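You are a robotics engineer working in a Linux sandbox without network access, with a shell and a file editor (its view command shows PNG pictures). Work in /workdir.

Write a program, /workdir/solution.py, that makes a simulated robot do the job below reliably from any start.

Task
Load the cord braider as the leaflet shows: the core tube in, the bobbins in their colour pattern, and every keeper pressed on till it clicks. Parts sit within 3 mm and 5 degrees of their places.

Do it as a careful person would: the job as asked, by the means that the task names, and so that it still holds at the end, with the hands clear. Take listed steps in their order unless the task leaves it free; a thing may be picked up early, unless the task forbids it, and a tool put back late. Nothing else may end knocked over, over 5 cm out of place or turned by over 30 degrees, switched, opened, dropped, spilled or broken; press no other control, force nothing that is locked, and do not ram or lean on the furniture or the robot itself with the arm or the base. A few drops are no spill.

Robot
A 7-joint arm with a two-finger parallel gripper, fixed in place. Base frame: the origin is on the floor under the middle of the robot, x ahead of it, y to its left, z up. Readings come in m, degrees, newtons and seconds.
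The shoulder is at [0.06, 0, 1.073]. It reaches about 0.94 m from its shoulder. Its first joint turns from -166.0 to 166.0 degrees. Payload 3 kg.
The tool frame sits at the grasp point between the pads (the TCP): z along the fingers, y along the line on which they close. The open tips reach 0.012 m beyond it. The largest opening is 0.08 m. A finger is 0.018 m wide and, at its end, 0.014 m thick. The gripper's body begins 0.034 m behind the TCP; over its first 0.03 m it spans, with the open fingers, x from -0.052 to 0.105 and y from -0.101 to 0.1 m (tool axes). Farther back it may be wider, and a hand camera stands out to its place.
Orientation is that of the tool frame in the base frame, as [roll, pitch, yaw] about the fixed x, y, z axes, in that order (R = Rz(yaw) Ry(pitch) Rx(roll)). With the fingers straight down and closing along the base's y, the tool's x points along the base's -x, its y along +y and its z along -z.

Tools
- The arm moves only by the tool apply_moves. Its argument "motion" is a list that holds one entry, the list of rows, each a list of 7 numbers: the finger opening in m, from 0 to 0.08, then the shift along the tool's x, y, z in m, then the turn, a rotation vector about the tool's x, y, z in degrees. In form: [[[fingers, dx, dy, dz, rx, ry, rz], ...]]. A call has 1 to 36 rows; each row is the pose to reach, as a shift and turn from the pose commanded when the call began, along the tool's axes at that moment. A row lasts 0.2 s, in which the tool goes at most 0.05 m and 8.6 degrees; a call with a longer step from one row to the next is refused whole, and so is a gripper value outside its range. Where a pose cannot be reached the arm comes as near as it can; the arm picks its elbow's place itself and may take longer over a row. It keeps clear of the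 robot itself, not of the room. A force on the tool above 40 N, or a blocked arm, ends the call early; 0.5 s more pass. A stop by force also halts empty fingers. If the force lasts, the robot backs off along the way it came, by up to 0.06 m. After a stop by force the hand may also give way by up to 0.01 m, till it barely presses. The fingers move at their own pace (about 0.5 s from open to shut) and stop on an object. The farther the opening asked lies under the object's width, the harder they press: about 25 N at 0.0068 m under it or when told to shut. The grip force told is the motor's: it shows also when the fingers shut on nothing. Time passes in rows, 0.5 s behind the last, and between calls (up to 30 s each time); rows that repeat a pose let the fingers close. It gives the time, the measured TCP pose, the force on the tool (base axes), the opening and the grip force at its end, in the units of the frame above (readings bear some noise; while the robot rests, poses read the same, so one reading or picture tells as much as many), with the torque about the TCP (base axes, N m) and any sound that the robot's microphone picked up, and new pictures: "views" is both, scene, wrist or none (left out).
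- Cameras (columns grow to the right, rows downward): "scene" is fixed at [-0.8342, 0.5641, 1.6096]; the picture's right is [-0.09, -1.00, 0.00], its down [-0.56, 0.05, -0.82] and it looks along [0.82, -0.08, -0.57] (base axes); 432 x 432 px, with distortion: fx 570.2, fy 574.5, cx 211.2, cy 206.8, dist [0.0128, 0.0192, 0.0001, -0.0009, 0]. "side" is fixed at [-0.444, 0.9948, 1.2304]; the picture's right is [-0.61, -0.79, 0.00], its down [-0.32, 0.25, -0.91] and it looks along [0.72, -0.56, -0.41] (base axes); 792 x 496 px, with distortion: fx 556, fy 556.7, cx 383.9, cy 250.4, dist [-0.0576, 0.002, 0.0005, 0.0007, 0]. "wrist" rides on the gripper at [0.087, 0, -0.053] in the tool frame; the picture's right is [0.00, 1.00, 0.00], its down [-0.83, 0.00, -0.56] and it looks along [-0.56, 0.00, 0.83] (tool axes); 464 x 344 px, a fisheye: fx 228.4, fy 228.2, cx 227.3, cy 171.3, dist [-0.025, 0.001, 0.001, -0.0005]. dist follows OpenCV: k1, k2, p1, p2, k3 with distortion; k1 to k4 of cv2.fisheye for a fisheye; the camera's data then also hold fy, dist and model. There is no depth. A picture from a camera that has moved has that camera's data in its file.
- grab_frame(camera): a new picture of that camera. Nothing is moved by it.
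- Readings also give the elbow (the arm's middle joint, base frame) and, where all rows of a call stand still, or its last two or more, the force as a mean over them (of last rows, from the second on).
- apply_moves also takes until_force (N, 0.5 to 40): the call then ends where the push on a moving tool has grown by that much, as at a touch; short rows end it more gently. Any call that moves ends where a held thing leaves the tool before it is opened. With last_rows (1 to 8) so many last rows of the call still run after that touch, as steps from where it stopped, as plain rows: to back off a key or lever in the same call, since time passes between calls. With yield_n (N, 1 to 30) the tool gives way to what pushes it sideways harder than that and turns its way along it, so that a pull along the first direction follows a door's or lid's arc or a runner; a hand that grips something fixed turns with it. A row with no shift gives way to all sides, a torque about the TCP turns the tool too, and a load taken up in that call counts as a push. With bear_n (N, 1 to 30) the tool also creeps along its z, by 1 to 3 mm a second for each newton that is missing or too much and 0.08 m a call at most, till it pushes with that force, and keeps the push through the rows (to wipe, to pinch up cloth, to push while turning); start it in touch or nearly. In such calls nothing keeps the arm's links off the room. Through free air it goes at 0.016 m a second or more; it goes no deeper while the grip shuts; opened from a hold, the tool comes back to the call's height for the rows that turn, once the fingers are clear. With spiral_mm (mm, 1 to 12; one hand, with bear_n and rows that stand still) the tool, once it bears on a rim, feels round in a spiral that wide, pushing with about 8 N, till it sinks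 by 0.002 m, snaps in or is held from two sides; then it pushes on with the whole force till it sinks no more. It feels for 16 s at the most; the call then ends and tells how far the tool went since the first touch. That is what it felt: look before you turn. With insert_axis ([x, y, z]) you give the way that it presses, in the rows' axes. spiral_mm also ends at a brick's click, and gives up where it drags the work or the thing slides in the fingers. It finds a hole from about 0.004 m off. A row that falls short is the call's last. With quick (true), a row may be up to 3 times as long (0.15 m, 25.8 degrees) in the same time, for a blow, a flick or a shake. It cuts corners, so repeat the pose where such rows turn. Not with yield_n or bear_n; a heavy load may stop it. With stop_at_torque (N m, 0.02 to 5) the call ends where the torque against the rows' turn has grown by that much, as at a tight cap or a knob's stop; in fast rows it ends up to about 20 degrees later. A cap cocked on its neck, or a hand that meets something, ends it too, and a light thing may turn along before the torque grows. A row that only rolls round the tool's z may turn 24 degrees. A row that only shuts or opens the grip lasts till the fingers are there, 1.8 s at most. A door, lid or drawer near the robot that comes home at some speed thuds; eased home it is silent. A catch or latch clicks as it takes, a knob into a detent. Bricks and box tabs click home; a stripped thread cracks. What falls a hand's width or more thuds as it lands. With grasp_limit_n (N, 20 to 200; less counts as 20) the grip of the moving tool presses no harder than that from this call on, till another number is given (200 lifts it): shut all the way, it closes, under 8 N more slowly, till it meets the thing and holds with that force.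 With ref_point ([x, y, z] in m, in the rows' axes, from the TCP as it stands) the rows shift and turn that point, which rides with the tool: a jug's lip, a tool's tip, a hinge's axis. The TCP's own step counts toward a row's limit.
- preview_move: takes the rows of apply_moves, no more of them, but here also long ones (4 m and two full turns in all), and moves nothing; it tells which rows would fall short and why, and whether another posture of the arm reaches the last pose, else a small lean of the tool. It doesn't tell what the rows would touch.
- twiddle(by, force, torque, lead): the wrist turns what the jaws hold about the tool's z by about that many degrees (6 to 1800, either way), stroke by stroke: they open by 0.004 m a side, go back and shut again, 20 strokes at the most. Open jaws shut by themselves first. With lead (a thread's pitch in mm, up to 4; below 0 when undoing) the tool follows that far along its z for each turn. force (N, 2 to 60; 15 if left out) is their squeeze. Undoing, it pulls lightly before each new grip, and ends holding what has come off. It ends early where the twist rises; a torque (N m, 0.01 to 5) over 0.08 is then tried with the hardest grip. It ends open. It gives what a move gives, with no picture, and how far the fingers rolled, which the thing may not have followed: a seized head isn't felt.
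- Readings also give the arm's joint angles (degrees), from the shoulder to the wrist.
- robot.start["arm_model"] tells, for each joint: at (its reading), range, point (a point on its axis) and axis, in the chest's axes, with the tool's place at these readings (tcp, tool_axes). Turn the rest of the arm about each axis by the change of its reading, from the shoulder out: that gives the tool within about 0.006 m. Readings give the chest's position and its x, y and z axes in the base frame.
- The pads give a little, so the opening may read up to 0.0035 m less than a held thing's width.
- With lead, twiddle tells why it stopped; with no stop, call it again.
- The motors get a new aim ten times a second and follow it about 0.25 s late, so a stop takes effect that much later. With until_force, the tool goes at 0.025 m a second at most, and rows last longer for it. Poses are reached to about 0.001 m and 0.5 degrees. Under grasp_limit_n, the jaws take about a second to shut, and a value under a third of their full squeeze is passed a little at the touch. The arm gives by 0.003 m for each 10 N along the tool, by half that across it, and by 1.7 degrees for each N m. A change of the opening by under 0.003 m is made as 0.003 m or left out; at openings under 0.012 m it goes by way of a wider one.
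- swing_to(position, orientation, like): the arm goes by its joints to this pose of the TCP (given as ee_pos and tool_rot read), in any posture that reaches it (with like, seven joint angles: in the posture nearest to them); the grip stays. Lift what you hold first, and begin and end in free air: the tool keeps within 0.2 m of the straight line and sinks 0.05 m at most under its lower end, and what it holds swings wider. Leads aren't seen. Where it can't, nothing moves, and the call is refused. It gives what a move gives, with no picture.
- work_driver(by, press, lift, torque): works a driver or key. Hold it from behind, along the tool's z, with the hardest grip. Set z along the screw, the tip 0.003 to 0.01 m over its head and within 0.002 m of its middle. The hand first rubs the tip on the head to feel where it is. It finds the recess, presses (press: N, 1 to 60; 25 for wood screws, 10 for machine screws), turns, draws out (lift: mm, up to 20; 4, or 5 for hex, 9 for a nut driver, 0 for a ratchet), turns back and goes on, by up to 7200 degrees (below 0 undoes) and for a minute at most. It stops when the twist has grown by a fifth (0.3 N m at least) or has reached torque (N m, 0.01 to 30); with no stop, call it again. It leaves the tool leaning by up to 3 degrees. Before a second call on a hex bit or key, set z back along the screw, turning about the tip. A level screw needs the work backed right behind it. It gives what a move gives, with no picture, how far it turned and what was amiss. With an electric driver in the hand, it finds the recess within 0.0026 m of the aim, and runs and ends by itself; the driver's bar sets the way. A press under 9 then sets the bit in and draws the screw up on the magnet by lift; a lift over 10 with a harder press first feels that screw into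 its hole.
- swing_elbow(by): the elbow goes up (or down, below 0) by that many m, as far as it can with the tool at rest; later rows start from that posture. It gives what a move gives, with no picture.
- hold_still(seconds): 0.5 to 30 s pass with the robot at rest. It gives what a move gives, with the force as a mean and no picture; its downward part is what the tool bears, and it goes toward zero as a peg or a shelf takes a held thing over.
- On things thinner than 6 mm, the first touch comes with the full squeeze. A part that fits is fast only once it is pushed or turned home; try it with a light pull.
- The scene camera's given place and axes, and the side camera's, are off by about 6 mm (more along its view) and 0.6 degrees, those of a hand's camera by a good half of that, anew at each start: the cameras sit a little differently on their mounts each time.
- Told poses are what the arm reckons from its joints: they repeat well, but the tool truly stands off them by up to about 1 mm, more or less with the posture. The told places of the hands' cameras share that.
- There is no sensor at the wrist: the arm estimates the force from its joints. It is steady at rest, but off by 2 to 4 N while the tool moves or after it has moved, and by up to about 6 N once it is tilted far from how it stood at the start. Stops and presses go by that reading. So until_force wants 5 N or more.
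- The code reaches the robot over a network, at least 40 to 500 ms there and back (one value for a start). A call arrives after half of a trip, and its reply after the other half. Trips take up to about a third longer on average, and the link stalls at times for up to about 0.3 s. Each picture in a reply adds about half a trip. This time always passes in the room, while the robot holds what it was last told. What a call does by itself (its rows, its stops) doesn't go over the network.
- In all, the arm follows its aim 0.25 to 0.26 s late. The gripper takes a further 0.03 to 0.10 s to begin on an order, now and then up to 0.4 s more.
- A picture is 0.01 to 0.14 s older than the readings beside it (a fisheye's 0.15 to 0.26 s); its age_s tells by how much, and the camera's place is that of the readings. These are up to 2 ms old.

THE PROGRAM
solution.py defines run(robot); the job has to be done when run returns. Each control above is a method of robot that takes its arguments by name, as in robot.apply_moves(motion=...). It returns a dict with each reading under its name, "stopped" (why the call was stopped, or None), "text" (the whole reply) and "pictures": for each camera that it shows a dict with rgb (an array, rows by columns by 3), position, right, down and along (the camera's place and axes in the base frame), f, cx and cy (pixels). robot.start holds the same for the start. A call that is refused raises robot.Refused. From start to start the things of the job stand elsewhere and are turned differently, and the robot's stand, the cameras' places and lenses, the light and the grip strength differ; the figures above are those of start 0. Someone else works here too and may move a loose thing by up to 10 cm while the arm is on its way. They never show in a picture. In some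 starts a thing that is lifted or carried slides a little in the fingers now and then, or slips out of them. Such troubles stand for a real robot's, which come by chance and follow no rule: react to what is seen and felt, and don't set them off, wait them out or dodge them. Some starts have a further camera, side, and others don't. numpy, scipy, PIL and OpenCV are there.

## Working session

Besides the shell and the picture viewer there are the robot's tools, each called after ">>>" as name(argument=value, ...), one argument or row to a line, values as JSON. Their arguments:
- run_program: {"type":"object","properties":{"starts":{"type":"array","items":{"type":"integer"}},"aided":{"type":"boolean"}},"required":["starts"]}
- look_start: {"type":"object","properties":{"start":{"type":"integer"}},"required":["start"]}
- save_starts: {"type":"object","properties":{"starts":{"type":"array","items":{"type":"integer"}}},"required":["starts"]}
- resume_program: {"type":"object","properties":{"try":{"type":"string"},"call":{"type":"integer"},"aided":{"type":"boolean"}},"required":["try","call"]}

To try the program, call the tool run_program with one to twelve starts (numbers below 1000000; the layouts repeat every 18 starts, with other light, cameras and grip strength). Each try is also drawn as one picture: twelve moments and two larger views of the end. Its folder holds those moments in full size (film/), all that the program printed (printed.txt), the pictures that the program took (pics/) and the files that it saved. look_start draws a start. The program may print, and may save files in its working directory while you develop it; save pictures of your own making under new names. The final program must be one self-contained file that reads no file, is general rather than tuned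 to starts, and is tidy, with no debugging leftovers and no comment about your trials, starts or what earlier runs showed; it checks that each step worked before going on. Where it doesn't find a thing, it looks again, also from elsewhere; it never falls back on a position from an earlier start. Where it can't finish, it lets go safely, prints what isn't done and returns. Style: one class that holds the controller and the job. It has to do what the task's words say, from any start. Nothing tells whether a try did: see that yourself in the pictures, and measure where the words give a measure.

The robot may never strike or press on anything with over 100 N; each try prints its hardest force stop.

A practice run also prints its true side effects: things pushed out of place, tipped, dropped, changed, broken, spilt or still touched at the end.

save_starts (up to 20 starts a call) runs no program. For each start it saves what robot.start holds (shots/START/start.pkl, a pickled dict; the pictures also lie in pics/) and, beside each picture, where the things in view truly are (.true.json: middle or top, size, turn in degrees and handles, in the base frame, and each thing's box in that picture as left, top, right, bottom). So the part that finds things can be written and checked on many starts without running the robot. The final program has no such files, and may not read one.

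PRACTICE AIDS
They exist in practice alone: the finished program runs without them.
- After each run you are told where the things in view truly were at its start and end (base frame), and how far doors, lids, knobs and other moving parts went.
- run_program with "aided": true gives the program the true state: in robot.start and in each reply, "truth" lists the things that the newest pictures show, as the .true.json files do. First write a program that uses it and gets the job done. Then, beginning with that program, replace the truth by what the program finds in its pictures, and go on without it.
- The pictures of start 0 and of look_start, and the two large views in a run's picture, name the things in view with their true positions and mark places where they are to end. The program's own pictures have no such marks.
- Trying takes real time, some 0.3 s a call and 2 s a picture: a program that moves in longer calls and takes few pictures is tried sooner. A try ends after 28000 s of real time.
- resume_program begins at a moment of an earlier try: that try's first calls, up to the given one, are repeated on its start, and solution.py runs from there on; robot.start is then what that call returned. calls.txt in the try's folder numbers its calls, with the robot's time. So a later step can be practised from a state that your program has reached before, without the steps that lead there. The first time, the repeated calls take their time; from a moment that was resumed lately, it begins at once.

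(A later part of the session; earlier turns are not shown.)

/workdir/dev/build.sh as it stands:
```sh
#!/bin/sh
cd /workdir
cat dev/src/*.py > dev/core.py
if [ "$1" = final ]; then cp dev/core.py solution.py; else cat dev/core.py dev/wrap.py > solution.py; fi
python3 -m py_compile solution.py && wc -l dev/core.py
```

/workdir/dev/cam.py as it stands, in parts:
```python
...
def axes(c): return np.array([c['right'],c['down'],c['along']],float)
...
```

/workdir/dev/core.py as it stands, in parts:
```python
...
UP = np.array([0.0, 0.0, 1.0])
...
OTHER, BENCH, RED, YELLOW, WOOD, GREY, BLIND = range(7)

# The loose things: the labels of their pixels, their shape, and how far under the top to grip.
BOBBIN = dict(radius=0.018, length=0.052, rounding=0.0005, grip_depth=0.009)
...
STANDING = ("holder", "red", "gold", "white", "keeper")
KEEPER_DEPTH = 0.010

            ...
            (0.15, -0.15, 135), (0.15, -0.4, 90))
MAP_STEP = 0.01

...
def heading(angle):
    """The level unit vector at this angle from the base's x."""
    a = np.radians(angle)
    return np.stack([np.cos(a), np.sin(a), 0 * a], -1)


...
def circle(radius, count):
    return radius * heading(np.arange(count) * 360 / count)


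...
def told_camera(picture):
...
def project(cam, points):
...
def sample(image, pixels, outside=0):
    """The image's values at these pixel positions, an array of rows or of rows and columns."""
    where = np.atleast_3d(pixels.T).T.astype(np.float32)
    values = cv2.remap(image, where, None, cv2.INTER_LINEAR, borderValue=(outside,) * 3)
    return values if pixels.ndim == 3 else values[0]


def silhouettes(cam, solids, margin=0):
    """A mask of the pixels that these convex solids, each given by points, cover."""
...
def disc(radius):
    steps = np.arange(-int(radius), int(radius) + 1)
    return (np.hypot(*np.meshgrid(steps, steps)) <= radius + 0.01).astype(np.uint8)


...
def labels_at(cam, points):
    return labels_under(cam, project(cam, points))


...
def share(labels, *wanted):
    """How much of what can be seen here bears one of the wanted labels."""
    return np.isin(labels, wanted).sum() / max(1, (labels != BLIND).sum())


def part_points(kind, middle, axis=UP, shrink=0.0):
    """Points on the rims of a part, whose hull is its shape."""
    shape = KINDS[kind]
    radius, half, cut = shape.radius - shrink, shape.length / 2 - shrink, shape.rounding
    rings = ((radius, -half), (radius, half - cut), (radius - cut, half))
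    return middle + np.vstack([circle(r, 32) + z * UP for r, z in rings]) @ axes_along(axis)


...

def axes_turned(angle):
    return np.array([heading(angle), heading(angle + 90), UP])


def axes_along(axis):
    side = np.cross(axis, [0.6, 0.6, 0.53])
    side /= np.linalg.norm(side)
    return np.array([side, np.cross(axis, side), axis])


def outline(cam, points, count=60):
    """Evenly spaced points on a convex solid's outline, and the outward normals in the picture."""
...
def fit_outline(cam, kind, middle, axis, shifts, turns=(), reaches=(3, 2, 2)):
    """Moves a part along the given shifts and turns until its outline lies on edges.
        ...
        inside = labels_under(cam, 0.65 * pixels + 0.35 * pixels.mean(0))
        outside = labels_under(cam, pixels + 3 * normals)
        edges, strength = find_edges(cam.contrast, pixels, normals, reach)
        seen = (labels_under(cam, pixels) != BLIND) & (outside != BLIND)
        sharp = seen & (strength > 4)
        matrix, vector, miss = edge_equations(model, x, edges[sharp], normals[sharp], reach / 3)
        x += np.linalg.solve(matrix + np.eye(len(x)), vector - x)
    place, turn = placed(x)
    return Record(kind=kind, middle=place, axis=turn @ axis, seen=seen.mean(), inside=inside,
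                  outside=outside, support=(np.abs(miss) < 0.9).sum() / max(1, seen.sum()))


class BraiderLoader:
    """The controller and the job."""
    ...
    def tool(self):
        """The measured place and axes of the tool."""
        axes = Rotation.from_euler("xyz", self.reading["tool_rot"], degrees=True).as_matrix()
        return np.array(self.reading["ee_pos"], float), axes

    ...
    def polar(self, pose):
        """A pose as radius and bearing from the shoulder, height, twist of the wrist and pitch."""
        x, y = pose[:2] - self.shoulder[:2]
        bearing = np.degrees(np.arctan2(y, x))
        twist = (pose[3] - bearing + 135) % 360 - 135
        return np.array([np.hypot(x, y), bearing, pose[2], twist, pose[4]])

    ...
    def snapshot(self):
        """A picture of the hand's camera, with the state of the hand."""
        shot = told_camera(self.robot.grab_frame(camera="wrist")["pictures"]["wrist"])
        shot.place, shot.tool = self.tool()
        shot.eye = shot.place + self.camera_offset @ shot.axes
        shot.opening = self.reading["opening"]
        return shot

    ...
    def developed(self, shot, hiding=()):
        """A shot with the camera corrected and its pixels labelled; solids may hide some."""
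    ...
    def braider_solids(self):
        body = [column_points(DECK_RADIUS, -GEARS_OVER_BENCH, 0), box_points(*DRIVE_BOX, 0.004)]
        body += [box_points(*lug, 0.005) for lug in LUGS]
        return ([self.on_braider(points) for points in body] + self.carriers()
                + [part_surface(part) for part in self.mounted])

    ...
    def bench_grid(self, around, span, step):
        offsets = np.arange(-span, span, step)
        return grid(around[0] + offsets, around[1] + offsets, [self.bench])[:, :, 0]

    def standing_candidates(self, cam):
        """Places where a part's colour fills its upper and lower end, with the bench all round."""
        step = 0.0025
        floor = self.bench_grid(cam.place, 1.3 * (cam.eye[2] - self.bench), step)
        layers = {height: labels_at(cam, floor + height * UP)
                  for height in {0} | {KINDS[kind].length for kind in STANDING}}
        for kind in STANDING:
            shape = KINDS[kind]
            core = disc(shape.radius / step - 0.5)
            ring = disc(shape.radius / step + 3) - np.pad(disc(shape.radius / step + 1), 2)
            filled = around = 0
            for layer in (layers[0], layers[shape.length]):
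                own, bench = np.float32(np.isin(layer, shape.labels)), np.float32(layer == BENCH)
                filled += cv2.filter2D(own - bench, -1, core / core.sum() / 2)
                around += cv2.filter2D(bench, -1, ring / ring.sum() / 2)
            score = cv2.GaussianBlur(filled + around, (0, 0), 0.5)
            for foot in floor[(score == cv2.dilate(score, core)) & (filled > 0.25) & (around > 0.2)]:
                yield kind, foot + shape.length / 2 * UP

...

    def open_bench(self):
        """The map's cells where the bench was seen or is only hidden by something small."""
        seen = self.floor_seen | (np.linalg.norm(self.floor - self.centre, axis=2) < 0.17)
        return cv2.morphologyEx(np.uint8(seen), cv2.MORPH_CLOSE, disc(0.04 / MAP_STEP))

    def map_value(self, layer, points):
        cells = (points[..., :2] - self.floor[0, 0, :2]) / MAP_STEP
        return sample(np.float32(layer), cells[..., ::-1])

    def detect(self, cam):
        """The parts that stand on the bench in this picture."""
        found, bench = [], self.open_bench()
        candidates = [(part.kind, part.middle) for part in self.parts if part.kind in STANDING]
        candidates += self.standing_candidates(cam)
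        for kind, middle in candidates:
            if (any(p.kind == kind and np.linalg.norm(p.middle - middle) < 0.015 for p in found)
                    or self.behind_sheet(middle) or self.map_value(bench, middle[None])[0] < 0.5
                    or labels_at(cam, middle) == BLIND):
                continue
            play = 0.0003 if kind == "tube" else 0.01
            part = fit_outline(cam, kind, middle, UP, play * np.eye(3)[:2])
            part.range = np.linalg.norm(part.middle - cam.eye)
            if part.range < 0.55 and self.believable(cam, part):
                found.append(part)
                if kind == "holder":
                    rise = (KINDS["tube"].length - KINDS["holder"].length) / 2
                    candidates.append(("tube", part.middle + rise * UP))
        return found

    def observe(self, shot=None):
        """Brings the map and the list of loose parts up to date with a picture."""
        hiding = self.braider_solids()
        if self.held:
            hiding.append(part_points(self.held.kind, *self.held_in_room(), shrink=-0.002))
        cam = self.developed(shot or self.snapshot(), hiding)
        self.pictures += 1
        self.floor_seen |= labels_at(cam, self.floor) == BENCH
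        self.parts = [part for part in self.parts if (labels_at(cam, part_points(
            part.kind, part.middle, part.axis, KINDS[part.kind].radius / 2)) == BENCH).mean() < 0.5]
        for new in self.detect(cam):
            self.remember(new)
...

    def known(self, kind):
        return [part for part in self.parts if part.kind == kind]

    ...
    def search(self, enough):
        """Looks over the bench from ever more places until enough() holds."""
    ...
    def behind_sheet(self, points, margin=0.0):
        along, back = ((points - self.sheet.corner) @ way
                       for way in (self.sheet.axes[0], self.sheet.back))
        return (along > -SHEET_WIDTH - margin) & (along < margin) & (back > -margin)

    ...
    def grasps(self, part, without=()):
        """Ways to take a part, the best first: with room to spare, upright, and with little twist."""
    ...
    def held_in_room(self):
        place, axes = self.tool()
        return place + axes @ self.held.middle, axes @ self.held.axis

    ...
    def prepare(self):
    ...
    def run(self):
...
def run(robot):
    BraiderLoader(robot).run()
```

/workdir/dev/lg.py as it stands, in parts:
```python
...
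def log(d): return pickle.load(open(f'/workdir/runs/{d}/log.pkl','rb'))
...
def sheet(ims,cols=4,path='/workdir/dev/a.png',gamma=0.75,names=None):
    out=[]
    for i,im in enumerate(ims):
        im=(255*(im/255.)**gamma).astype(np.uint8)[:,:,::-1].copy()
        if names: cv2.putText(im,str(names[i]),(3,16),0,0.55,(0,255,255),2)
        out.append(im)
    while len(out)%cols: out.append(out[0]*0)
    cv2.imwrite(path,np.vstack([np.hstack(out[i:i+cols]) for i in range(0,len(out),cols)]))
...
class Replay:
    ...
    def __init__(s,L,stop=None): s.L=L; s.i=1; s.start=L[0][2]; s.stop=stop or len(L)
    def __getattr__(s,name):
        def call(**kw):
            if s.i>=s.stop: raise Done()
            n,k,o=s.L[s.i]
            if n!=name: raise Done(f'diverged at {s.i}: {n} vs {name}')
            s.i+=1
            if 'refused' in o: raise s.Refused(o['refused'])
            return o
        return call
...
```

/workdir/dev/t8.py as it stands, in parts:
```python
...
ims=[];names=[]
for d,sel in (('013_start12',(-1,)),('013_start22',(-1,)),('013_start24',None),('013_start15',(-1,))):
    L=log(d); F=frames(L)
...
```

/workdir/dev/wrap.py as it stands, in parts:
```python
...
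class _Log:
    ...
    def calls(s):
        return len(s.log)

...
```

View /workdir/dev/a.png

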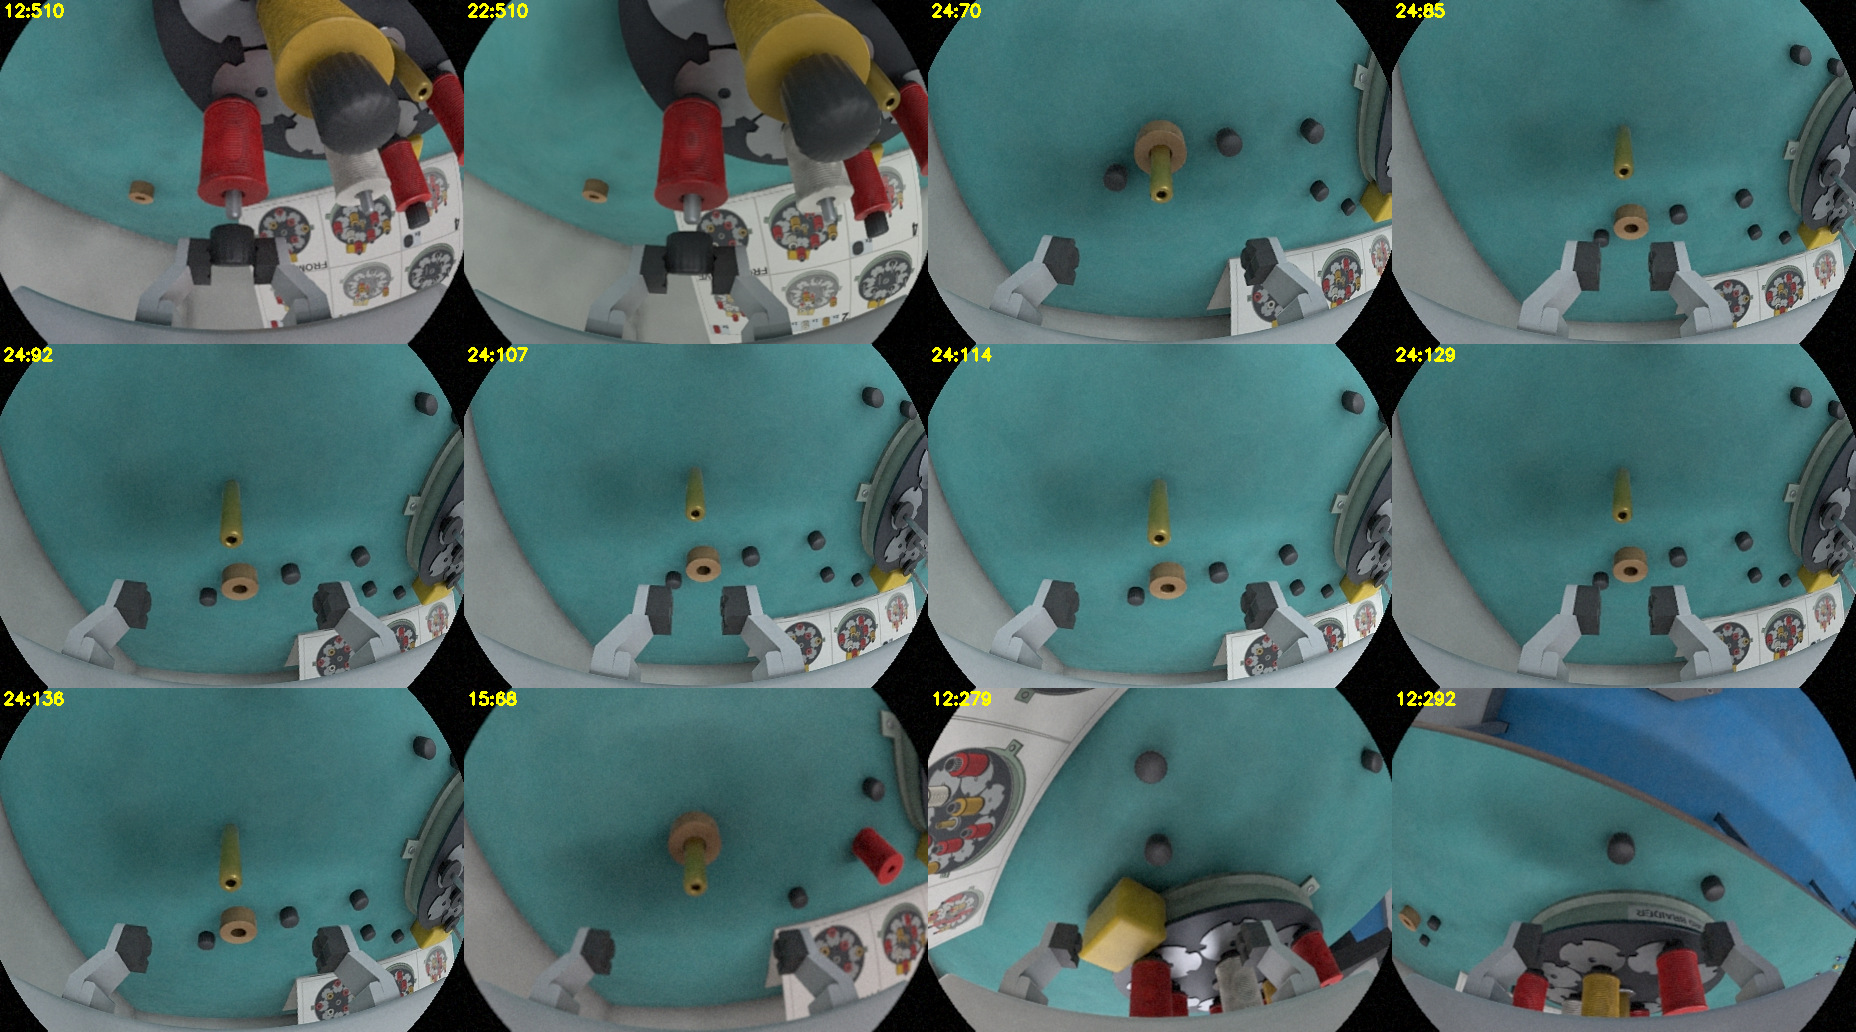

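```bash
cd /workdir/dev; cat > t9.py <<'E'
from lg import *
import core, os
os.chdir('/tmp')
L=log('013_start12')
for i in range(524,573,1):
    n,k,o=L[i]
    if i<534: print(i,n,o.get('text','')[:420].replace('\n',' | '))
r=Replay(L,525); j=core.BraiderLoader(r)
try: j.run()
except Done as e: print('done',e,r.i)
p=j.known('keeper'); print([(x.middle,x.sightings) for x in p])
g=j.grasps(p[0]); print(len(g))
for x in g[:12]: print(np.round(x.pose,3),x.opening,round(x.room,4),np.round(j.polar(x.pose),2))
print((j.sheet.corner-j.centre)@core.axes_turned(j.north).T, j.sheet.back, j.north)
E
python3 t9.py
```

```text
524 apply_moves t: 725.4 | ee_pos: [0.4841, 0.4303, 0.9011] | tool_rot: [-179.9, 0.1, -169.6] | wrist_force: [1.9, 0.2, -1.0] | mean force: [2.19, 0.09, -0.69] | torque: [-0.06, 0.18, -0.12] | opening: 0.0 | finger_force: 28.2 | joint angles: [-16.8, 53.5, 72.0, 110.9, -58.8, 63.6, 70.3] | elbow: [0.3401, -0.0029, 1.2401] | joints allow a turn about the tool's z of: [70.0, -280.0] | chest position: [0.0001, 0.0002, 1.073] | chest axes: [[1.0, 0.0, 0.0], [0
525 preview_move would fall short: row 27, 28, 29, 30, 31 (row 27: the arm is stretched; short by 0.01 m and 283.0 degrees; another posture of the arm reaches the last pose)
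526 preview_move would fall short: row 16, 17, 18, 19, 20, 21, 22 (row 16: the arm would meet the robot's body; short by 0.0 m and 54.0 degrees; another posture of the arm reaches the last pose)
527 preview_move would fall short: row 27, 28, 29, 30, 31, 32 (row 27: the arm is stretched; short by 0.01 m and 285.0 degrees; another posture of the arm reaches the last pose)
528 preview_move would fall short: row 16, 17, 18, 19, 20, 21, 22, 23 (row 16: the arm would meet the robot's body; short by 0.001 m and 59.0 degrees; another posture of the arm reaches the last pose)
529 preview_move would fall short: row 27, 28, 29, 30, 31 (row 27: the arm is stretched; short by 0.01 m and 283.0 degrees; another posture of the arm reaches the last pose)
530 preview_move would fall short: row 16, 17, 18, 19, 20, 21, 22 (row 16: the arm would meet the robot's body; short by 0.0 m and 54.0 degrees; another posture of the arm reaches the last pose)
531 preview_move would fall short: row 27, 28, 29, 30, 31, 32 (row 27: the arm is stretched; short by 0.01 m and 285.0 degrees; another posture of the arm reaches the last pose)
532 preview_move would fall short: row 16, 17, 18, 19, 20, 21, 22, 23 (row 16: the arm would meet the robot's body; short by 0.001 m and 59.0 degrees; another posture of the arm reaches the last pose)
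533 preview_move would fall short: row 27, 28, 29, 30, 31 (row 27: the arm is stretched; short by 0.01 m and 283.0 degrees; another posture of the arm reaches the last pose)
done diverged at 37: preview_move vs calls 37
[(array([0.28274445, 0.40657484, 0.74794978]), 4), (array([0.34698499, 0.33741957, 0.74794978]), 7), (array([0.57731411, 0.56379966, 0.74794978]), 8), (array([0.63983082, 0.56110247, 0.74794978]), 8), (array([0.64762789, 0.35639552, 0.74794978]), 4), (array([0.7443033 , 0.38897562, 0.74794978]), 4)]
33
[  0.283   0.407   0.757 241.284 -10.   ] 0.032600000000000004 0.0109 [  0.46  61.28   0.76 180.   -10.  ]
[  0.283   0.407   0.757 236.284 -10.   ] 0.032600000000000004 0.0079 [  0.46  61.28   0.76 175.   -10.  ]
[  0.283   0.407   0.757 246.284 -10.   ] 0.032600000000000004 0.0074 [  0.46  61.28   0.76 185.   -10.  ]
[  0.283   0.407   0.756 236.284  -5.   ] 0.032600000000000004 0.0065 [  0.46  61.28   0.76 175.    -5.  ]
[  0.283   0.407   0.756 226.284  -5.   ] 0.032600000000000004 0.0059 [  0.46  61.28   0.76 165.    -5.  ]
[  0.283   0.407   0.756 231.284  -5.   ] 0.032600000000000004 0.0057 [  0.46  61.28   0.76 170.    -5.  ]
[ 0.283  0.407  0.756 61.284  5.   ] 0.032600000000000004 0.0054 [ 0.46 61.28  0.76  0.    5.  ]
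[  0.283   0.407   0.756 241.284  -5.   ] 0.032600000000000004 0.0055 [  0.46  61.28   0.76 180.    -5.  ]
[  0.283   0.407   0.756 236.284  -5.   ] 0.0276 0.0065 [  0.46  61.28   0.76 175.    -5.  ]
[ 0.283  0.407  0.756 56.284  5.   ] 0.032600000000000004 0.0047 [ 0.46 61.28  0.76 -5.    5.  ]
[  0.283   0.407   0.755 191.284   0.   ] 0.032600000000000004 0.0031 [  0.46  61.28   0.76 130.     0.  ]
[  0.283   0.407   0.756 226.284  -5.   ] 0.0276 0.0059 [  0.46  61.28   0.76 165.    -5.  ]
[ 0.23492028 -0.24697135 -0.0433    ] [ 0.7852891   0.61912925 -0.        ] 44.77452718966904
```

```bash
cd /workdir/dev; python3 - <<'E'
s=open('lg.py').read()
s=s.replace("    def __getattr__(s,name):\n        def call(**kw):\n            if s.i>=s.stop","    def calls(s): return s.i\n    def __getattr__(s,name):\n        def call(**kw):\n            if s.i>=s.stop")
open('lg.py','w').write(s)
E
cat > t10.py <<'E'
from lg import *
import re, collections, glob, os
for d in sorted(glob.glob('../runs/013*')):
    L=log(os.path.basename(d)); c=collections.Counter(); J=[];E=[]
    for i,(n,k,o) in enumerate(L):
        if n=='preview_move':
            m=re.search(r'\(row \d+: ([^;]*);',o.get('text',''))
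            c[m.group(1) if m else 'ok']+=1
        if 'joint angles' in o: J.append(o['joint angles']); E.append(o['elbow'][2])
    J=np.array(J); print(d[-7:],dict(c)); print('    ',J.min(0).round(),J.max(0).round(),'elbow',min(E),np.percentile(np.abs(J[:,2]),[50,90]).round())
print(L[0][2]['arm_model']['range'])
E
python3 t10.py; python3 t9.py | tail -16
```

```text
start12 {'ok': 73, 'the arm is stretched': 24, "the arm would meet the robot's body": 24}
     [ -17.  -16.  -13.   44. -116.    7. -183.] [ 79.  79.  73. 148.  15.  87. 119.] elbow 1.056 [11. 39.]
start13 {'ok': 80, 'joint 7 at its end (1 is at the shoulder)': 2, "the arm would meet the robot's body": 6}
     [  20.  -18.  -15.   45.  -29.    3. -190.] [ 86.  73.  26. 160.  21.  78. 100.] elbow 1.0899 [ 8. 21.]
start14 {'ok': 74}
     [ -46.  -27. -107.   55.  -28.   -4. -187.] [ 89.  67.   7. 173. 126.  75. 101.] elbow 1.1219 [22. 41.]
start15 {'ok': 10}
     [  41.  -34.  -50.   96.  -33.   13. -181.] [107.  44.   3. 162.  47.  75. 102.] elbow 1.254 [29. 47.]
start16 {'ok': 86, 'joint 7 at its end (1 is at the shoulder)': 5, 'joint 2, 7 at its end (1 is at the shoulder)': 3}
     [ -16.  -37.  -12.   42. -139.   14. -182.] [ 42.  82.  34. 146.  13.  89. 100.] elbow 1.039 [ 8. 21.]
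start17 {'ok': 77, 'joint 7 at its end (1 is at the shoulder)': 11, 'joint 2, 7 at its end (1 is at the shoulder)': 5}
     [-134.  -40.  -25.   46.  -60.   -0. -190.] [ 59.  74. 138. 174.  96.  76.  99.] elbow 1.0849 [29. 83.]
start18 {'ok': 80, 'the arm is stretched': 2, 'joint 1, 7 at its end (1 is at the shoulder)': 1, 'joint 7 at its end (1 is at the shoulder)': 1}
     [ -17.  -21.   -8.   42. -115.    5. -189.] [ 85.  85.  74. 154.  16.  77. 101.] elbow 1.038 [44. 60.]
start19 {'ok': 75, 'joint 7 at its end (1 is at the shoulder)': 4, "the arm would meet the robot's body": 4}
     [  -2.  -18.   12.   51.  -94.   11. -172.] [ 83.  83.  63. 156.  14.  85. 105.] elbow 1.0579 [42. 49.]
start21 {'ok': 102, 'joint 7 at its end (1 is at the shoulder)': 17, 'joint 2, 7 at its end (1 is at the shoulder)': 7}
     [ -53.  -29.   -2.   46.  -55.   13. -175.] [ 31.  79.  64. 148.   4.  86. 103.] elbow 1.0721 [28. 42.]
start22 {'ok': 71}
     [ -51.  -49.  -34.   46.  -31.  -33. -188.] [ 82.  76. 124. 160. 164.  81. 100.] elbow 1.0749 [13. 24.]
start23 {'ok': 73}
     [  20.  -37.   -5.   47.  -47.    0. -189.] [ 85.  75.  32. 165.  16.  77. 100.] elbow 1.0821 [16. 25.]
start24 {'ok': 17, 'joint 7 at its end (1 is at the shoulder)': 8}
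     [ -10.  -19.  -21.   78.  -27.   15. -189.] [ 40.  44.   8. 148.  21.  78.  99.] elbow 1.2459 [14. 18.]
[[-164.0, 164.0], [-99.0, 99.0], [-164.0, 164.0], [6.0, 174.0], [-164.0, 164.0], [-33.0, 179.0], [-209.0, 119.0]]
524 apply_moves t: 725.4 | ee_pos: [0.4841, 0.4303, 0.9011] | tool_rot: [-179.9, 0.1, -169.6] | wrist_force: [1.9, 0.2, -1.0] | mean force: [2.19, 0.09, -0.69] | torque: [-0.06, 0.18, -0.12] | opening: 0.0 | finger_force: 28.2 | joint angles: [-16.8, 53.5, 72.0, 110.9, -58.8, 63.6, 70.3] | elbow: [0.3401, -0.0029, 1.2401] | joints allow a turn about the tool's z of: [70.0, -280.0] | chest position: [0.0001, 0.0002, 1.073] | chest axes: [[1.0, 0.0, 0.0], [0
525 preview_move would fall short: row 27, 28, 29, 30, 31 (row 27: the arm is stretched; short by 0.01 m and 283.0 degrees; another posture of the arm reaches the last pose)
526 preview_move would fall short: row 16, 17, 18, 19, 20, 21, 22 (row 16: the arm would meet the robot's body; short by 0.0 m and 54.0 degrees; another posture of the arm reaches the last pose)
527 preview_move would fall short: row 27, 28, 29, 30, 31, 32 (row 27: the arm is stretched; short by 0.01 m and 285.0 degrees; another posture of the arm reaches the last pose)
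528 preview_move would fall short: row 16, 17, 18, 19, 20, 21, 22, 23 (row 16: the arm would meet the robot's body; short by 0.001 m and 59.0 degrees; another posture of the arm reaches the last pose)
529 preview_move would fall short: row 27, 28, 29, 30, 31 (row 27: the arm is stretched; short by 0.01 m and 283.0 degrees; another posture of the arm reaches the last pose)
530 preview_move would fall short: row 16, 17, 18, 19, 20, 21, 22 (row 16: the arm would meet the robot's body; short by 0.0 m and 54.0 degrees; another posture of the arm reaches the last pose)
531 preview_move would fall short: row 27, 28, 29, 30, 31, 32 (row 27: the arm is stretched; short by 0.01 m and 285.0 degrees; another posture of the arm reaches the last pose)
532 preview_move would fall short: row 16, 17, 18, 19, 20, 21, 22, 23 (row 16: the arm would meet the robot's body; short by 0.001 m and 59.0 degrees; another posture of the arm reaches the last pose)
533 preview_move would fall short: row 27, 28, 29, 30, 31 (row 27: the arm is stretched; short by 0.01 m and 283.0 degrees; another posture of the arm reaches the last pose)
done  525
[(array([0.56767104, 0.64285764, 0.74794978]), 1)]
2
[  0.568   0.643   0.757 191.702 -15.   ] 0.032600000000000004 0.002 [  0.82  51.7    0.76 140.   -15.  ]
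[  0.568   0.643   0.757 191.702 -15.   ] 0.0276 0.002 [  0.82  51.7    0.76 140.   -15.  ]
[ 0.23492028 -0.24697135 -0.0433    ] [ 0.7852891   0.61912925 -0.        ] 44.77452718966904
```

```bash
cd /workdir/dev; cat > t11.py <<'E'
from lg import *
import re, glob, os
num=lambda s:[float(x) for x in re.findall(r'-?\d+\.\d*(?:e-?\d+)?',s)]
for d in sorted(glob.glob('../runs/013*')):
    H=[l for l in open(d+'/notes.txt') if ' hold ' in l]
    print(d[-7:],' '.join(f"{l.split()[2][0]}{num(l)[0]*1e3:+.0f}{num(l)[2]*1e3:+.0f}/{np.degrees(num(l)[3]):.0f}" for l in H))
E=np.array([num(l) for d in glob.glob('../runs/013*') for l in open(d+'/notes.txt') if ' enter ' in l])
print(len(E),np.percentile(np.hypot(E[:,3],E[:,4]),[50,90,99]),np.sort(E[:,2])[-8:],np.sort(E[:,5])[-8:])
O={}
for d in glob.glob('../runs/013*'):
    for n,k,o in log(os.path.basename(d)):
        if o.get('finger_force',0)>5: O.setdefault(round(o['opening']*500)/500,[]).append(o['opening'])
print({k:(min(v),max(v),len(v)) for k,v in sorted(O.items())})
P=[l for d in glob.glob('../runs/013*') for l in open(d+'/notes.txt') if ' press ' in l]
print(len(P),sum(' press 1' in l for l in P))
for d in sorted(glob.glob('../runs/013*')):
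    print(d[-7:],[max([float(x) for x in re.findall(r', (-?\d+\.\d)\], np.float64\([-\d.]+\), False',l)] or [0]) for l in open(d+'/notes.txt') if ' press ' in l])
E
python3 t11.py
```

```text
start12 t-1-0/0 g-0-1/-1 g+0-0/-1 w-0-1/-2 r-1-0/-1 r-0-0/-1 r+0-1/-1 r-0-1/0 r-1-1/0 k-0-2/1 k+0-2/1 k+0-2/1 k+1-2/1 k-1-2/1 k-1-1/1 k-2-1/1
start13 t-1+0/-1 g-0-0/-2 g-0-1/-1 w-0-0/-1 r-1-0/-0 r-1-0/-1 r-0-0/-2 r-1-0/-1 k+0-2/1 k-0-2/1 k+0-2/0 k-1-1/0 k-0-1/1 k-0-0/0 k+0-1/1 k-0+1/0
start14 t-1-0/-0 g+0-0/-1 w+0-1/-1 r-0-0/0 r+0-1/-1 r+0-0/-1 r-0-0/-1 r+0-0/-1 k+0-2/1 k-0-2/1 k+0-1/1 k+0-1/1 k+0-2/1 k+1-2/2 k-0-1/2 k-2+0/2
start15 
start16 t-1-0/0 g+0-1/-2 g+0-1/-2 w-1-1/-1 r+0-1/-0 r-0-1/-1 r-2-0/-2 r+1-2/0 k+0-2/1 k+0-2/1 k-0-2/1 k+0+0/1 k+0-2/0 k+1-2/0 k+0-1/1
start17 t-1-0/0 g+0-0/-1 g-0+0/-1 w-0-0/-2 r-0-0/-0 r-0-0/-1 r-0+0/-1 r-1-0/-1 r-1-0/-1 k-0-1/1 k-1-0/-1 k-0-0/0 k+0-2/0 k+1-1/1 k-0-1/1 k-0-2/1 k+0-1/0
start18 t-2+1/-1 g-1-0/-1 g-1+0/-2 w-1-1/-1 r-1+0/-1 r-1-0/-1 r-1+0/-1 r-1-0/-1 r-1+0/-1 k-1-1/1 k-1-1/0 k-1-1/0 k-0-1/1 k-1-1/1 k-0-1/1 k+1-2/1 k-0-1/1 k-0-2/2
start19 t-1-1/-1 g+0-0/-1 g-1+0/-1 w-0-1/-2 r-0-0/-0 r+0-0/-2 r-0-0/-1 r-0-0/-2 k-0-2/1 k-1-1/1 k-0-2/1 k+0-2/0 k+1-2/1 k+1-1/1 k+0-1/1 k-0-2/1
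start21 t-1+0/0 g-0-1/-1 g-2+1/-2 w+0-0/-2 r-0+0/-1 r-1-1/0 r+0+0/-1 r+0+0/-1 r-1+0/-1 k+0-2/1 k-0-1/1 k+0-0/1 k-0-1/0 k+0-2/1 k+0-1/1 k+3-3/3 k-0-0/-0 k+1-3/2 k-0-0/0 k-1-1/0
start22 t-1+0/-0 g-0-1/-0 g+0-0/-2 w+0-1/-1 r-1-1/0 r+0-0/-0 r-0-0/0 r+0-0/-1 r+0-1/0 k+0-2/1 k+0-1/1 k-0-1/2 k+0-2/2 k-0-2/2 k+0-1/2 k-0-1/1
start23 t-2+1/-1 g-1-1/-1 g+0-0/-1 w+0-1/-1 r-0-1/-0 r+0-0/-1 r-0-0/-1 r-0-0/-1 k-0-2/2 k-0-2/1 k-0-1/1 k-0-2/0 k+1-1/0 k+0-2/1 k+0-1/2 k+0-1/0
start24 
166 [1.34872666 3.23359132 4.9108599 ] [0.0015 0.0032 0.005  0.0053 0.0053 0.0057 0.0057 0.0057] [ 2.97  5.06 10.7  11.61 12.02 12.45 14.07 14.84]
{0.0: (0.0, 0.0, 863), 0.014: (0.0131, 0.0134, 142), 0.016: (0.0165, 0.0169, 57), 0.018: (0.0171, 0.0171, 1), 0.02: (0.0195, 0.0205, 675), 0.034: (0.0332, 0.0349, 269), 0.036: (0.035, 0.0361, 374)}
74 74
start12 [16.0, 14.0, 11.0, 20.0, 22.0, 15.0, 11.0]
start13 [23.0, 20.0, 18.0, 19.0, 12.0, 13.0, 14.0, 20.0]
start14 [18.0, 15.0, 11.0, 10.0, 12.0, 20.0, 25.0, 17.0]
start15 []
start16 [16.0, 24.0, 22.0, 15.0, 26.0, 12.0, 14.0]
start17 [22.0, 24.0, 22.0, 15.0, 11.0, 15.0, 10.0, 19.0]
start18 [15.0, 19.0, 27.0, 14.0, 19.0, 19.0, 22.0, 18.0]
start19 [26.0, 20.0, 18.0, 22.0, 19.0, 23.0, 21.0, 16.0]
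start21 [23.0, 19.0, 15.0, 15.0, 24.0]
start22 [21.0, 21.0, 19.0, 27.0, 15.0, 21.0, 37.0]
start23 [20.0, 29.0, 11.0, 14.0, 13.0, 20.0, 12.0, 15.0]
start24 []
```

```bash
cd /workdir/dev; cp -r src src_v1; cp core.py core_v1.py; python3 - <<'E'
p='src/a_head.py'; s=open(p).read()
a=s.index('# The loose things'); b=s.index('KEEPER_DEPTH')
s=s[:a]+'''# The loose things: the labels of their pixels, their shape, how far from the top end to grip,
# and from how much of a slant they still settle when let go.
BOBBIN = dict(radius=0.018, length=0.052, rounding=0.0005, grip_depth=0.008, steady=12)
KINDS = {
    "holder": Record(labels=[WOOD, YELLOW], radius=0.02, length=0.02, rounding=0.001),
    "tube": Record(labels=[YELLOW], radius=0.007, length=0.07, rounding=0.001, grip_depth=0.001,
                   steady=2),
    "red": Record(labels=[RED], **BOBBIN),
    "gold": Record(labels=[YELLOW], **BOBBIN),
    "white": Record(labels=[GREY], **BOBBIN),
    "keeper": Record(labels=[GREY], radius=0.0103, length=0.0165, rounding=0.0015,
                     grip_depth=0.001, steady=25),
}
UPRIGHT, LYING, UPSIDE_DOWN = range(3)
'''+s[b:]
open(p,'w').write(s)

p='src/b_geo.py'; s=open(p).read()
s=s.replace('''    rings = ((radius, -half), (radius, half - cut), (radius - cut, half))
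''','''    rings = ((radius - cut, -half), (radius, cut - half), (radius, half - cut), (radius - cut, half))
''')
s=s.replace('''def axes_turned(angle):''','''def posture(axis):
    """UPRIGHT, LYING or UPSIDE_DOWN, for the axis that points to a part's top end."""
    return np.round(np.degrees(np.arccos(np.clip(axis[..., 2], -1, 1))) / 90)


def axes_turned(angle):''')
open(p,'w').write(s)

p='src/e_parts.py'; s=open(p).read()
a=s.index('    def standing_candidates'); b=s.index('    def known(')
s=s[:a]+'''    def open_bench(self):
        """The map's cells where the bench was seen or is only hidden by something small."""
        seen = self.floor_seen | (np.linalg.norm(self.floor - self.centre, axis=2) < 0.17)
        return cv2.morphologyEx(np.uint8(seen), cv2.MORPH_CLOSE, disc(0.04 / MAP_STEP))

    def map_value(self, layer, points):
        cells = (points[..., :2] - self.floor[0, 0, :2]) / MAP_STEP
        return sample(np.float32(layer), cells[..., ::-1])

    def standing_guesses(self, cam, floor):
        """Places where a part's colour fills its upper and lower end, with the bench all round."""
        layers = {height: labels_at(cam, floor + height * UP)
                  for height in {0} | {shape.length for shape in KINDS.values()}}
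        for kind, shape in KINDS.items():
            cells = shape.radius / SEARCH_STEP
            core, ring = disc(cells - 0.5), disc(cells + 3) - np.pad(disc(cells + 1), 2)
            filled = around = 0
            for layer in (layers[0], layers[shape.length]):
                own, bench = np.float32(np.isin(layer, shape.labels)), np.float32(layer == BENCH)
                filled += cv2.filter2D(own - bench, -1, core / core.sum() / 2)
                around += cv2.filter2D(bench, -1, ring / ring.sum() / 2)
            score = cv2.GaussianBlur(filled + around, (0, 0), 0.5)
            for foot in floor[(score == cv2.dilate(score, core)) & (filled > 0.25) & (around > 0.2)]:
                yield kind, foot + shape.length / 2 * UP, [UP]

    def lying_guesses(self, cam, floor, explained):
        """Patches of a part's colour and size beside the explained ones, each in all directions."""
        rest = Record(**vars(cam))
        solids = [part_points(part.kind, part.middle, part.axis) for part in explained]
        rest.labels = np.where(silhouettes(cam, solids, 2), BLIND, cam.labels)
        for kind, shape in KINDS.items():
            if kind != "holder":
                layer = floor + shape.radius * UP
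                own = np.float32(np.isin(labels_at(rest, layer), shape.labels))
                fine, coarse = (cv2.GaussianBlur(own, (0, 0), blur * shape.length / SEARCH_STEP)
                                for blur in (0.25, 0.6))
                peaks = fine - coarse == cv2.dilate(fine - coarse, disc(shape.radius / SEARCH_STEP))
                for middle in layer[peaks & (fine - coarse > 0.1)]:
                    yield kind, middle, heading(np.arange(0, 180, 15))

    def sighting(self, cam, kind, middle, axes, play=0.01):
        """A part fitted near this place, from the likeliest of these axes; None if it isn't there."""
        if (self.behind_sheet(middle) or self.map_value(cam.open_bench, middle[None])[0] < 0.5
                or labels_at(cam, middle) == BLIND or np.linalg.norm(middle - cam.eye) > 0.55):
            return None

        def overlap(axis):
            inside, outside = (labels_at(cam, outline(cam, part_points(kind, middle, axis, by))[0])
                               for by in (0.002, -0.002))
            return share(inside, *KINDS[kind].labels) + share(outside, BENCH)

        lying = posture(axes[0]) == LYING
        fits = [fit_outline(cam, kind, middle, axis, play * np.eye(3)[:2], [20 * UP] * int(lying),
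                            (6, 4, 2, 2) if lying else (3, 2, 2))
                for axis in sorted(axes, key=overlap)[-3:] if overlap(axis) > 0.6]
        fits = [fit for fit in fits if self.believable(cam, fit)]
        return max(fits, key=lambda fit: fit.support, default=None)

    def believable(self, cam, part):
        """Whether a fitted outline lies on edges, with the part's colour in it and bench outside."""
        shape = KINDS[part.kind]
        if GREY in shape.labels:
            core, around = (np.median(sample(cam.brightness, project(cam, outline(
                cam, part_points(part.kind, part.middle, part.axis, shrink))[0])))
                for shrink in (0.004, -0.008))
            if (core > 0.95 * around) != (part.kind == "white"):
                return False
        if part.kind == "holder" and share(part.inside, WOOD) < 0.25:
            return False
        support, colour = (0.45, 0.4) if part.kind == "tube" else (0.6, 0.7)
        return (part.seen > 0.55 and part.support > support
                and share(part.inside, *shape.labels) > colour and share(part.outside, BENCH) > 0.4)

    def detect(self, cam):
        """The parts on the bench in this picture; of rival readings of a patch, the best counts."""
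        cam.open_bench = self.open_bench()
        floor = self.bench_grid(cam.place, 1.3 * (cam.eye[2] - self.bench), SEARCH_STEP)
        rivals = []

        def consider(guess, favour=0.0, **options):
            part = self.sighting(cam, *guess, **options)
            if part:
                part.merit = part.support + favour
                rivals.append(part)

        for part in self.parts:
            seen_nearer = part.range < 0.8 * np.linalg.norm(part.middle - cam.eye)
            consider((part.kind, part.middle, [part.axis]), 0.25 * seen_nearer)
        for guess in self.standing_guesses(cam, floor):
            consider(guess, 0.05)
        for holder in [part for part in rivals if part.kind == "holder"]:
            rise = (KINDS["tube"].length - KINDS["holder"].length) / 2
            consider(("tube", holder.middle + rise * UP, [UP]), 1, play=0.0003)
        for guess in self.lying_guesses(cam, floor, [part for part in rivals if part.merit > 0.98]):
            consider(guess)
        found, claimed = [], np.zeros(cam.labels.shape, bool)
        for part in sorted(rivals, key=lambda part: -part.merit):
            patch = silhouettes(cam, [part_points(part.kind, part.middle, part.axis)])
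            if (claimed & patch).sum() < 0.6 * patch.sum():
                claimed |= patch
                found.append(part)
        return found

    def tell_ends(self, cam, part):
        """Turns a keeper's axis to its closed end, if the picture shows an end well enough."""
        part.ends_known = part.kind != "keeper"
        sight = (cam.eye - part.middle) / part.range
        facing = part.axis * np.sign(part.axis @ sight)
        if part.kind == "keeper" and part.range < 0.26 and facing @ sight > 0.42:
            end = part.middle + KINDS["keeper"].length / 2 * facing
            hole, rim = (sample(cam.brightness, project(cam, end + circle(r, 16) @ axes_along(facing)))
                         for r in (0.002, 0.007))
            part.hole = hole.min() / np.median(rim)
            part.axis = -facing if hole.min() < 0.65 * np.median(rim) else facing
            part.ends_known = True

    def observe(self, shot=None):
        """Brings the map and the list of loose parts up to date with a picture."""
        hiding = self.braider_solids()
        if self.held:
            hiding.append(part_points(self.held.kind, *self.held_in_room(), shrink=-0.002))
        cam = self.developed(shot or self.snapshot(), hiding)
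        self.floor_seen |= labels_at(cam, self.floor) == BENCH
        self.parts = [part for part in self.parts if (labels_at(cam, part_points(
            part.kind, part.middle, part.axis, KINDS[part.kind].radius / 2)) == BENCH).mean() < 0.5]
        for part in self.parts:
            part.in_view = False
        for new in self.detect(cam):
            self.tell_ends(cam, new)
            self.remember(new)
        return cam

    def remember(self, new):
        """Files a sighting; it replaces a farther or an outdated one of the same part."""
        shape = KINDS[new.kind]
        for part in self.known(new.kind):
            gap, likeness = np.linalg.norm(part.middle - new.middle), part.axis @ new.axis
            if gap < max(1.6 * shape.radius, shape.length / 2):
                changed = gap > 0.002 + 0.012 * (new.range + part.range) or abs(likeness) < 0.9
                if not changed and (new.kind != "keeper" or not new.ends_known):
                    new.axis, new.ends_known = new.axis * np.sign(likeness), part.ends_known
                if changed or new.range < part.range + 0.03 or new.ends_known > part.ends_known:
                    vars(part).update(vars(new))
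                part.sightings, part.in_view = part.sightings + 1, True
                return
        self.parts.append(Record(**vars(new), sightings=1, in_view=True, failures=0))

'''+s[b:]
open(p,'w').write(s)
p='src/a_head.py'; s=open(p).read()
s=s.replace("MAP_STEP = 0.01","MAP_STEP, SEARCH_STEP = 0.01, 0.0025")
open(p,'w').write(s)
p='src/b_geo.py'; s=open(p).read()
s=s.replace('''    return Record(kind=kind, middle=place, axis=turn @ axis, seen=seen.mean(), inside=inside,
                  outside=outside, support=(np.abs(miss) < 0.9).sum() / max(1, seen.sum()))''','''    return Record(kind=kind, middle=place, axis=turn @ axis, range=np.linalg.norm(place - cam.eye),
                  seen=seen.mean(), inside=inside, outside=outside,
                  support=(np.abs(miss) < 0.9).sum() / max(1, seen.sum()))''')
open(p,'w').write(s)
E
./build.sh
cat > mkdata.py <<'E'
# job state after the survey and all later shots (with truth) of the v1 logs
from lg import *
import core_v1 as C, os, sys
os.chdir('/tmp')
out={}
for d in sorted(os.path.basename(x) for x in glob.glob('/workdir/runs/013*'))+['012_start2']:
    L=log(d); r=Replay(L); j=C.BraiderLoader(r)
    try: j.prepare()
    except Done as e: print(d,'diverged',e); continue
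    st={k:v for k,v in vars(j).items() if k in ('correction','centre','north','bench','bench_chroma','sheet','floor','floor_seen')}
    shots=[]
    for i,(n,k,o) in enumerate(L):
        if 'ee_pos' in o and n!='grab_frame': j.reading=o
        if n=='grab_frame':
            s=C.told_camera(o['pictures']['wrist']); s.place,s.tool=j.tool(); s.eye=s.place+j.camera_offset@s.axes; s.opening=j.reading['opening']
            s.truth=o['truth']; s.i=i; s.gripping=j.reading['finger_force']>5 and s.opening>0.005; shots.append(s)
    start={k:v for k,v in L[0][2].items()}
    out[d]=dict(start=start,job=st,shots=shots); print(d,len(shots))
pickle.dump(out,open('/workdir/dev/data13.pkl','wb'))
E
python3 mkdata.py
```

```text
1237 dev/core.py
013_start12 61
013_start13 65
013_start14 61
013_start15 20
013_start16 66
013_start17 64
013_start18 66
013_start19 61
013_start21 77
013_start22 60
013_start23 61
013_start24 25
012_start2 64
```

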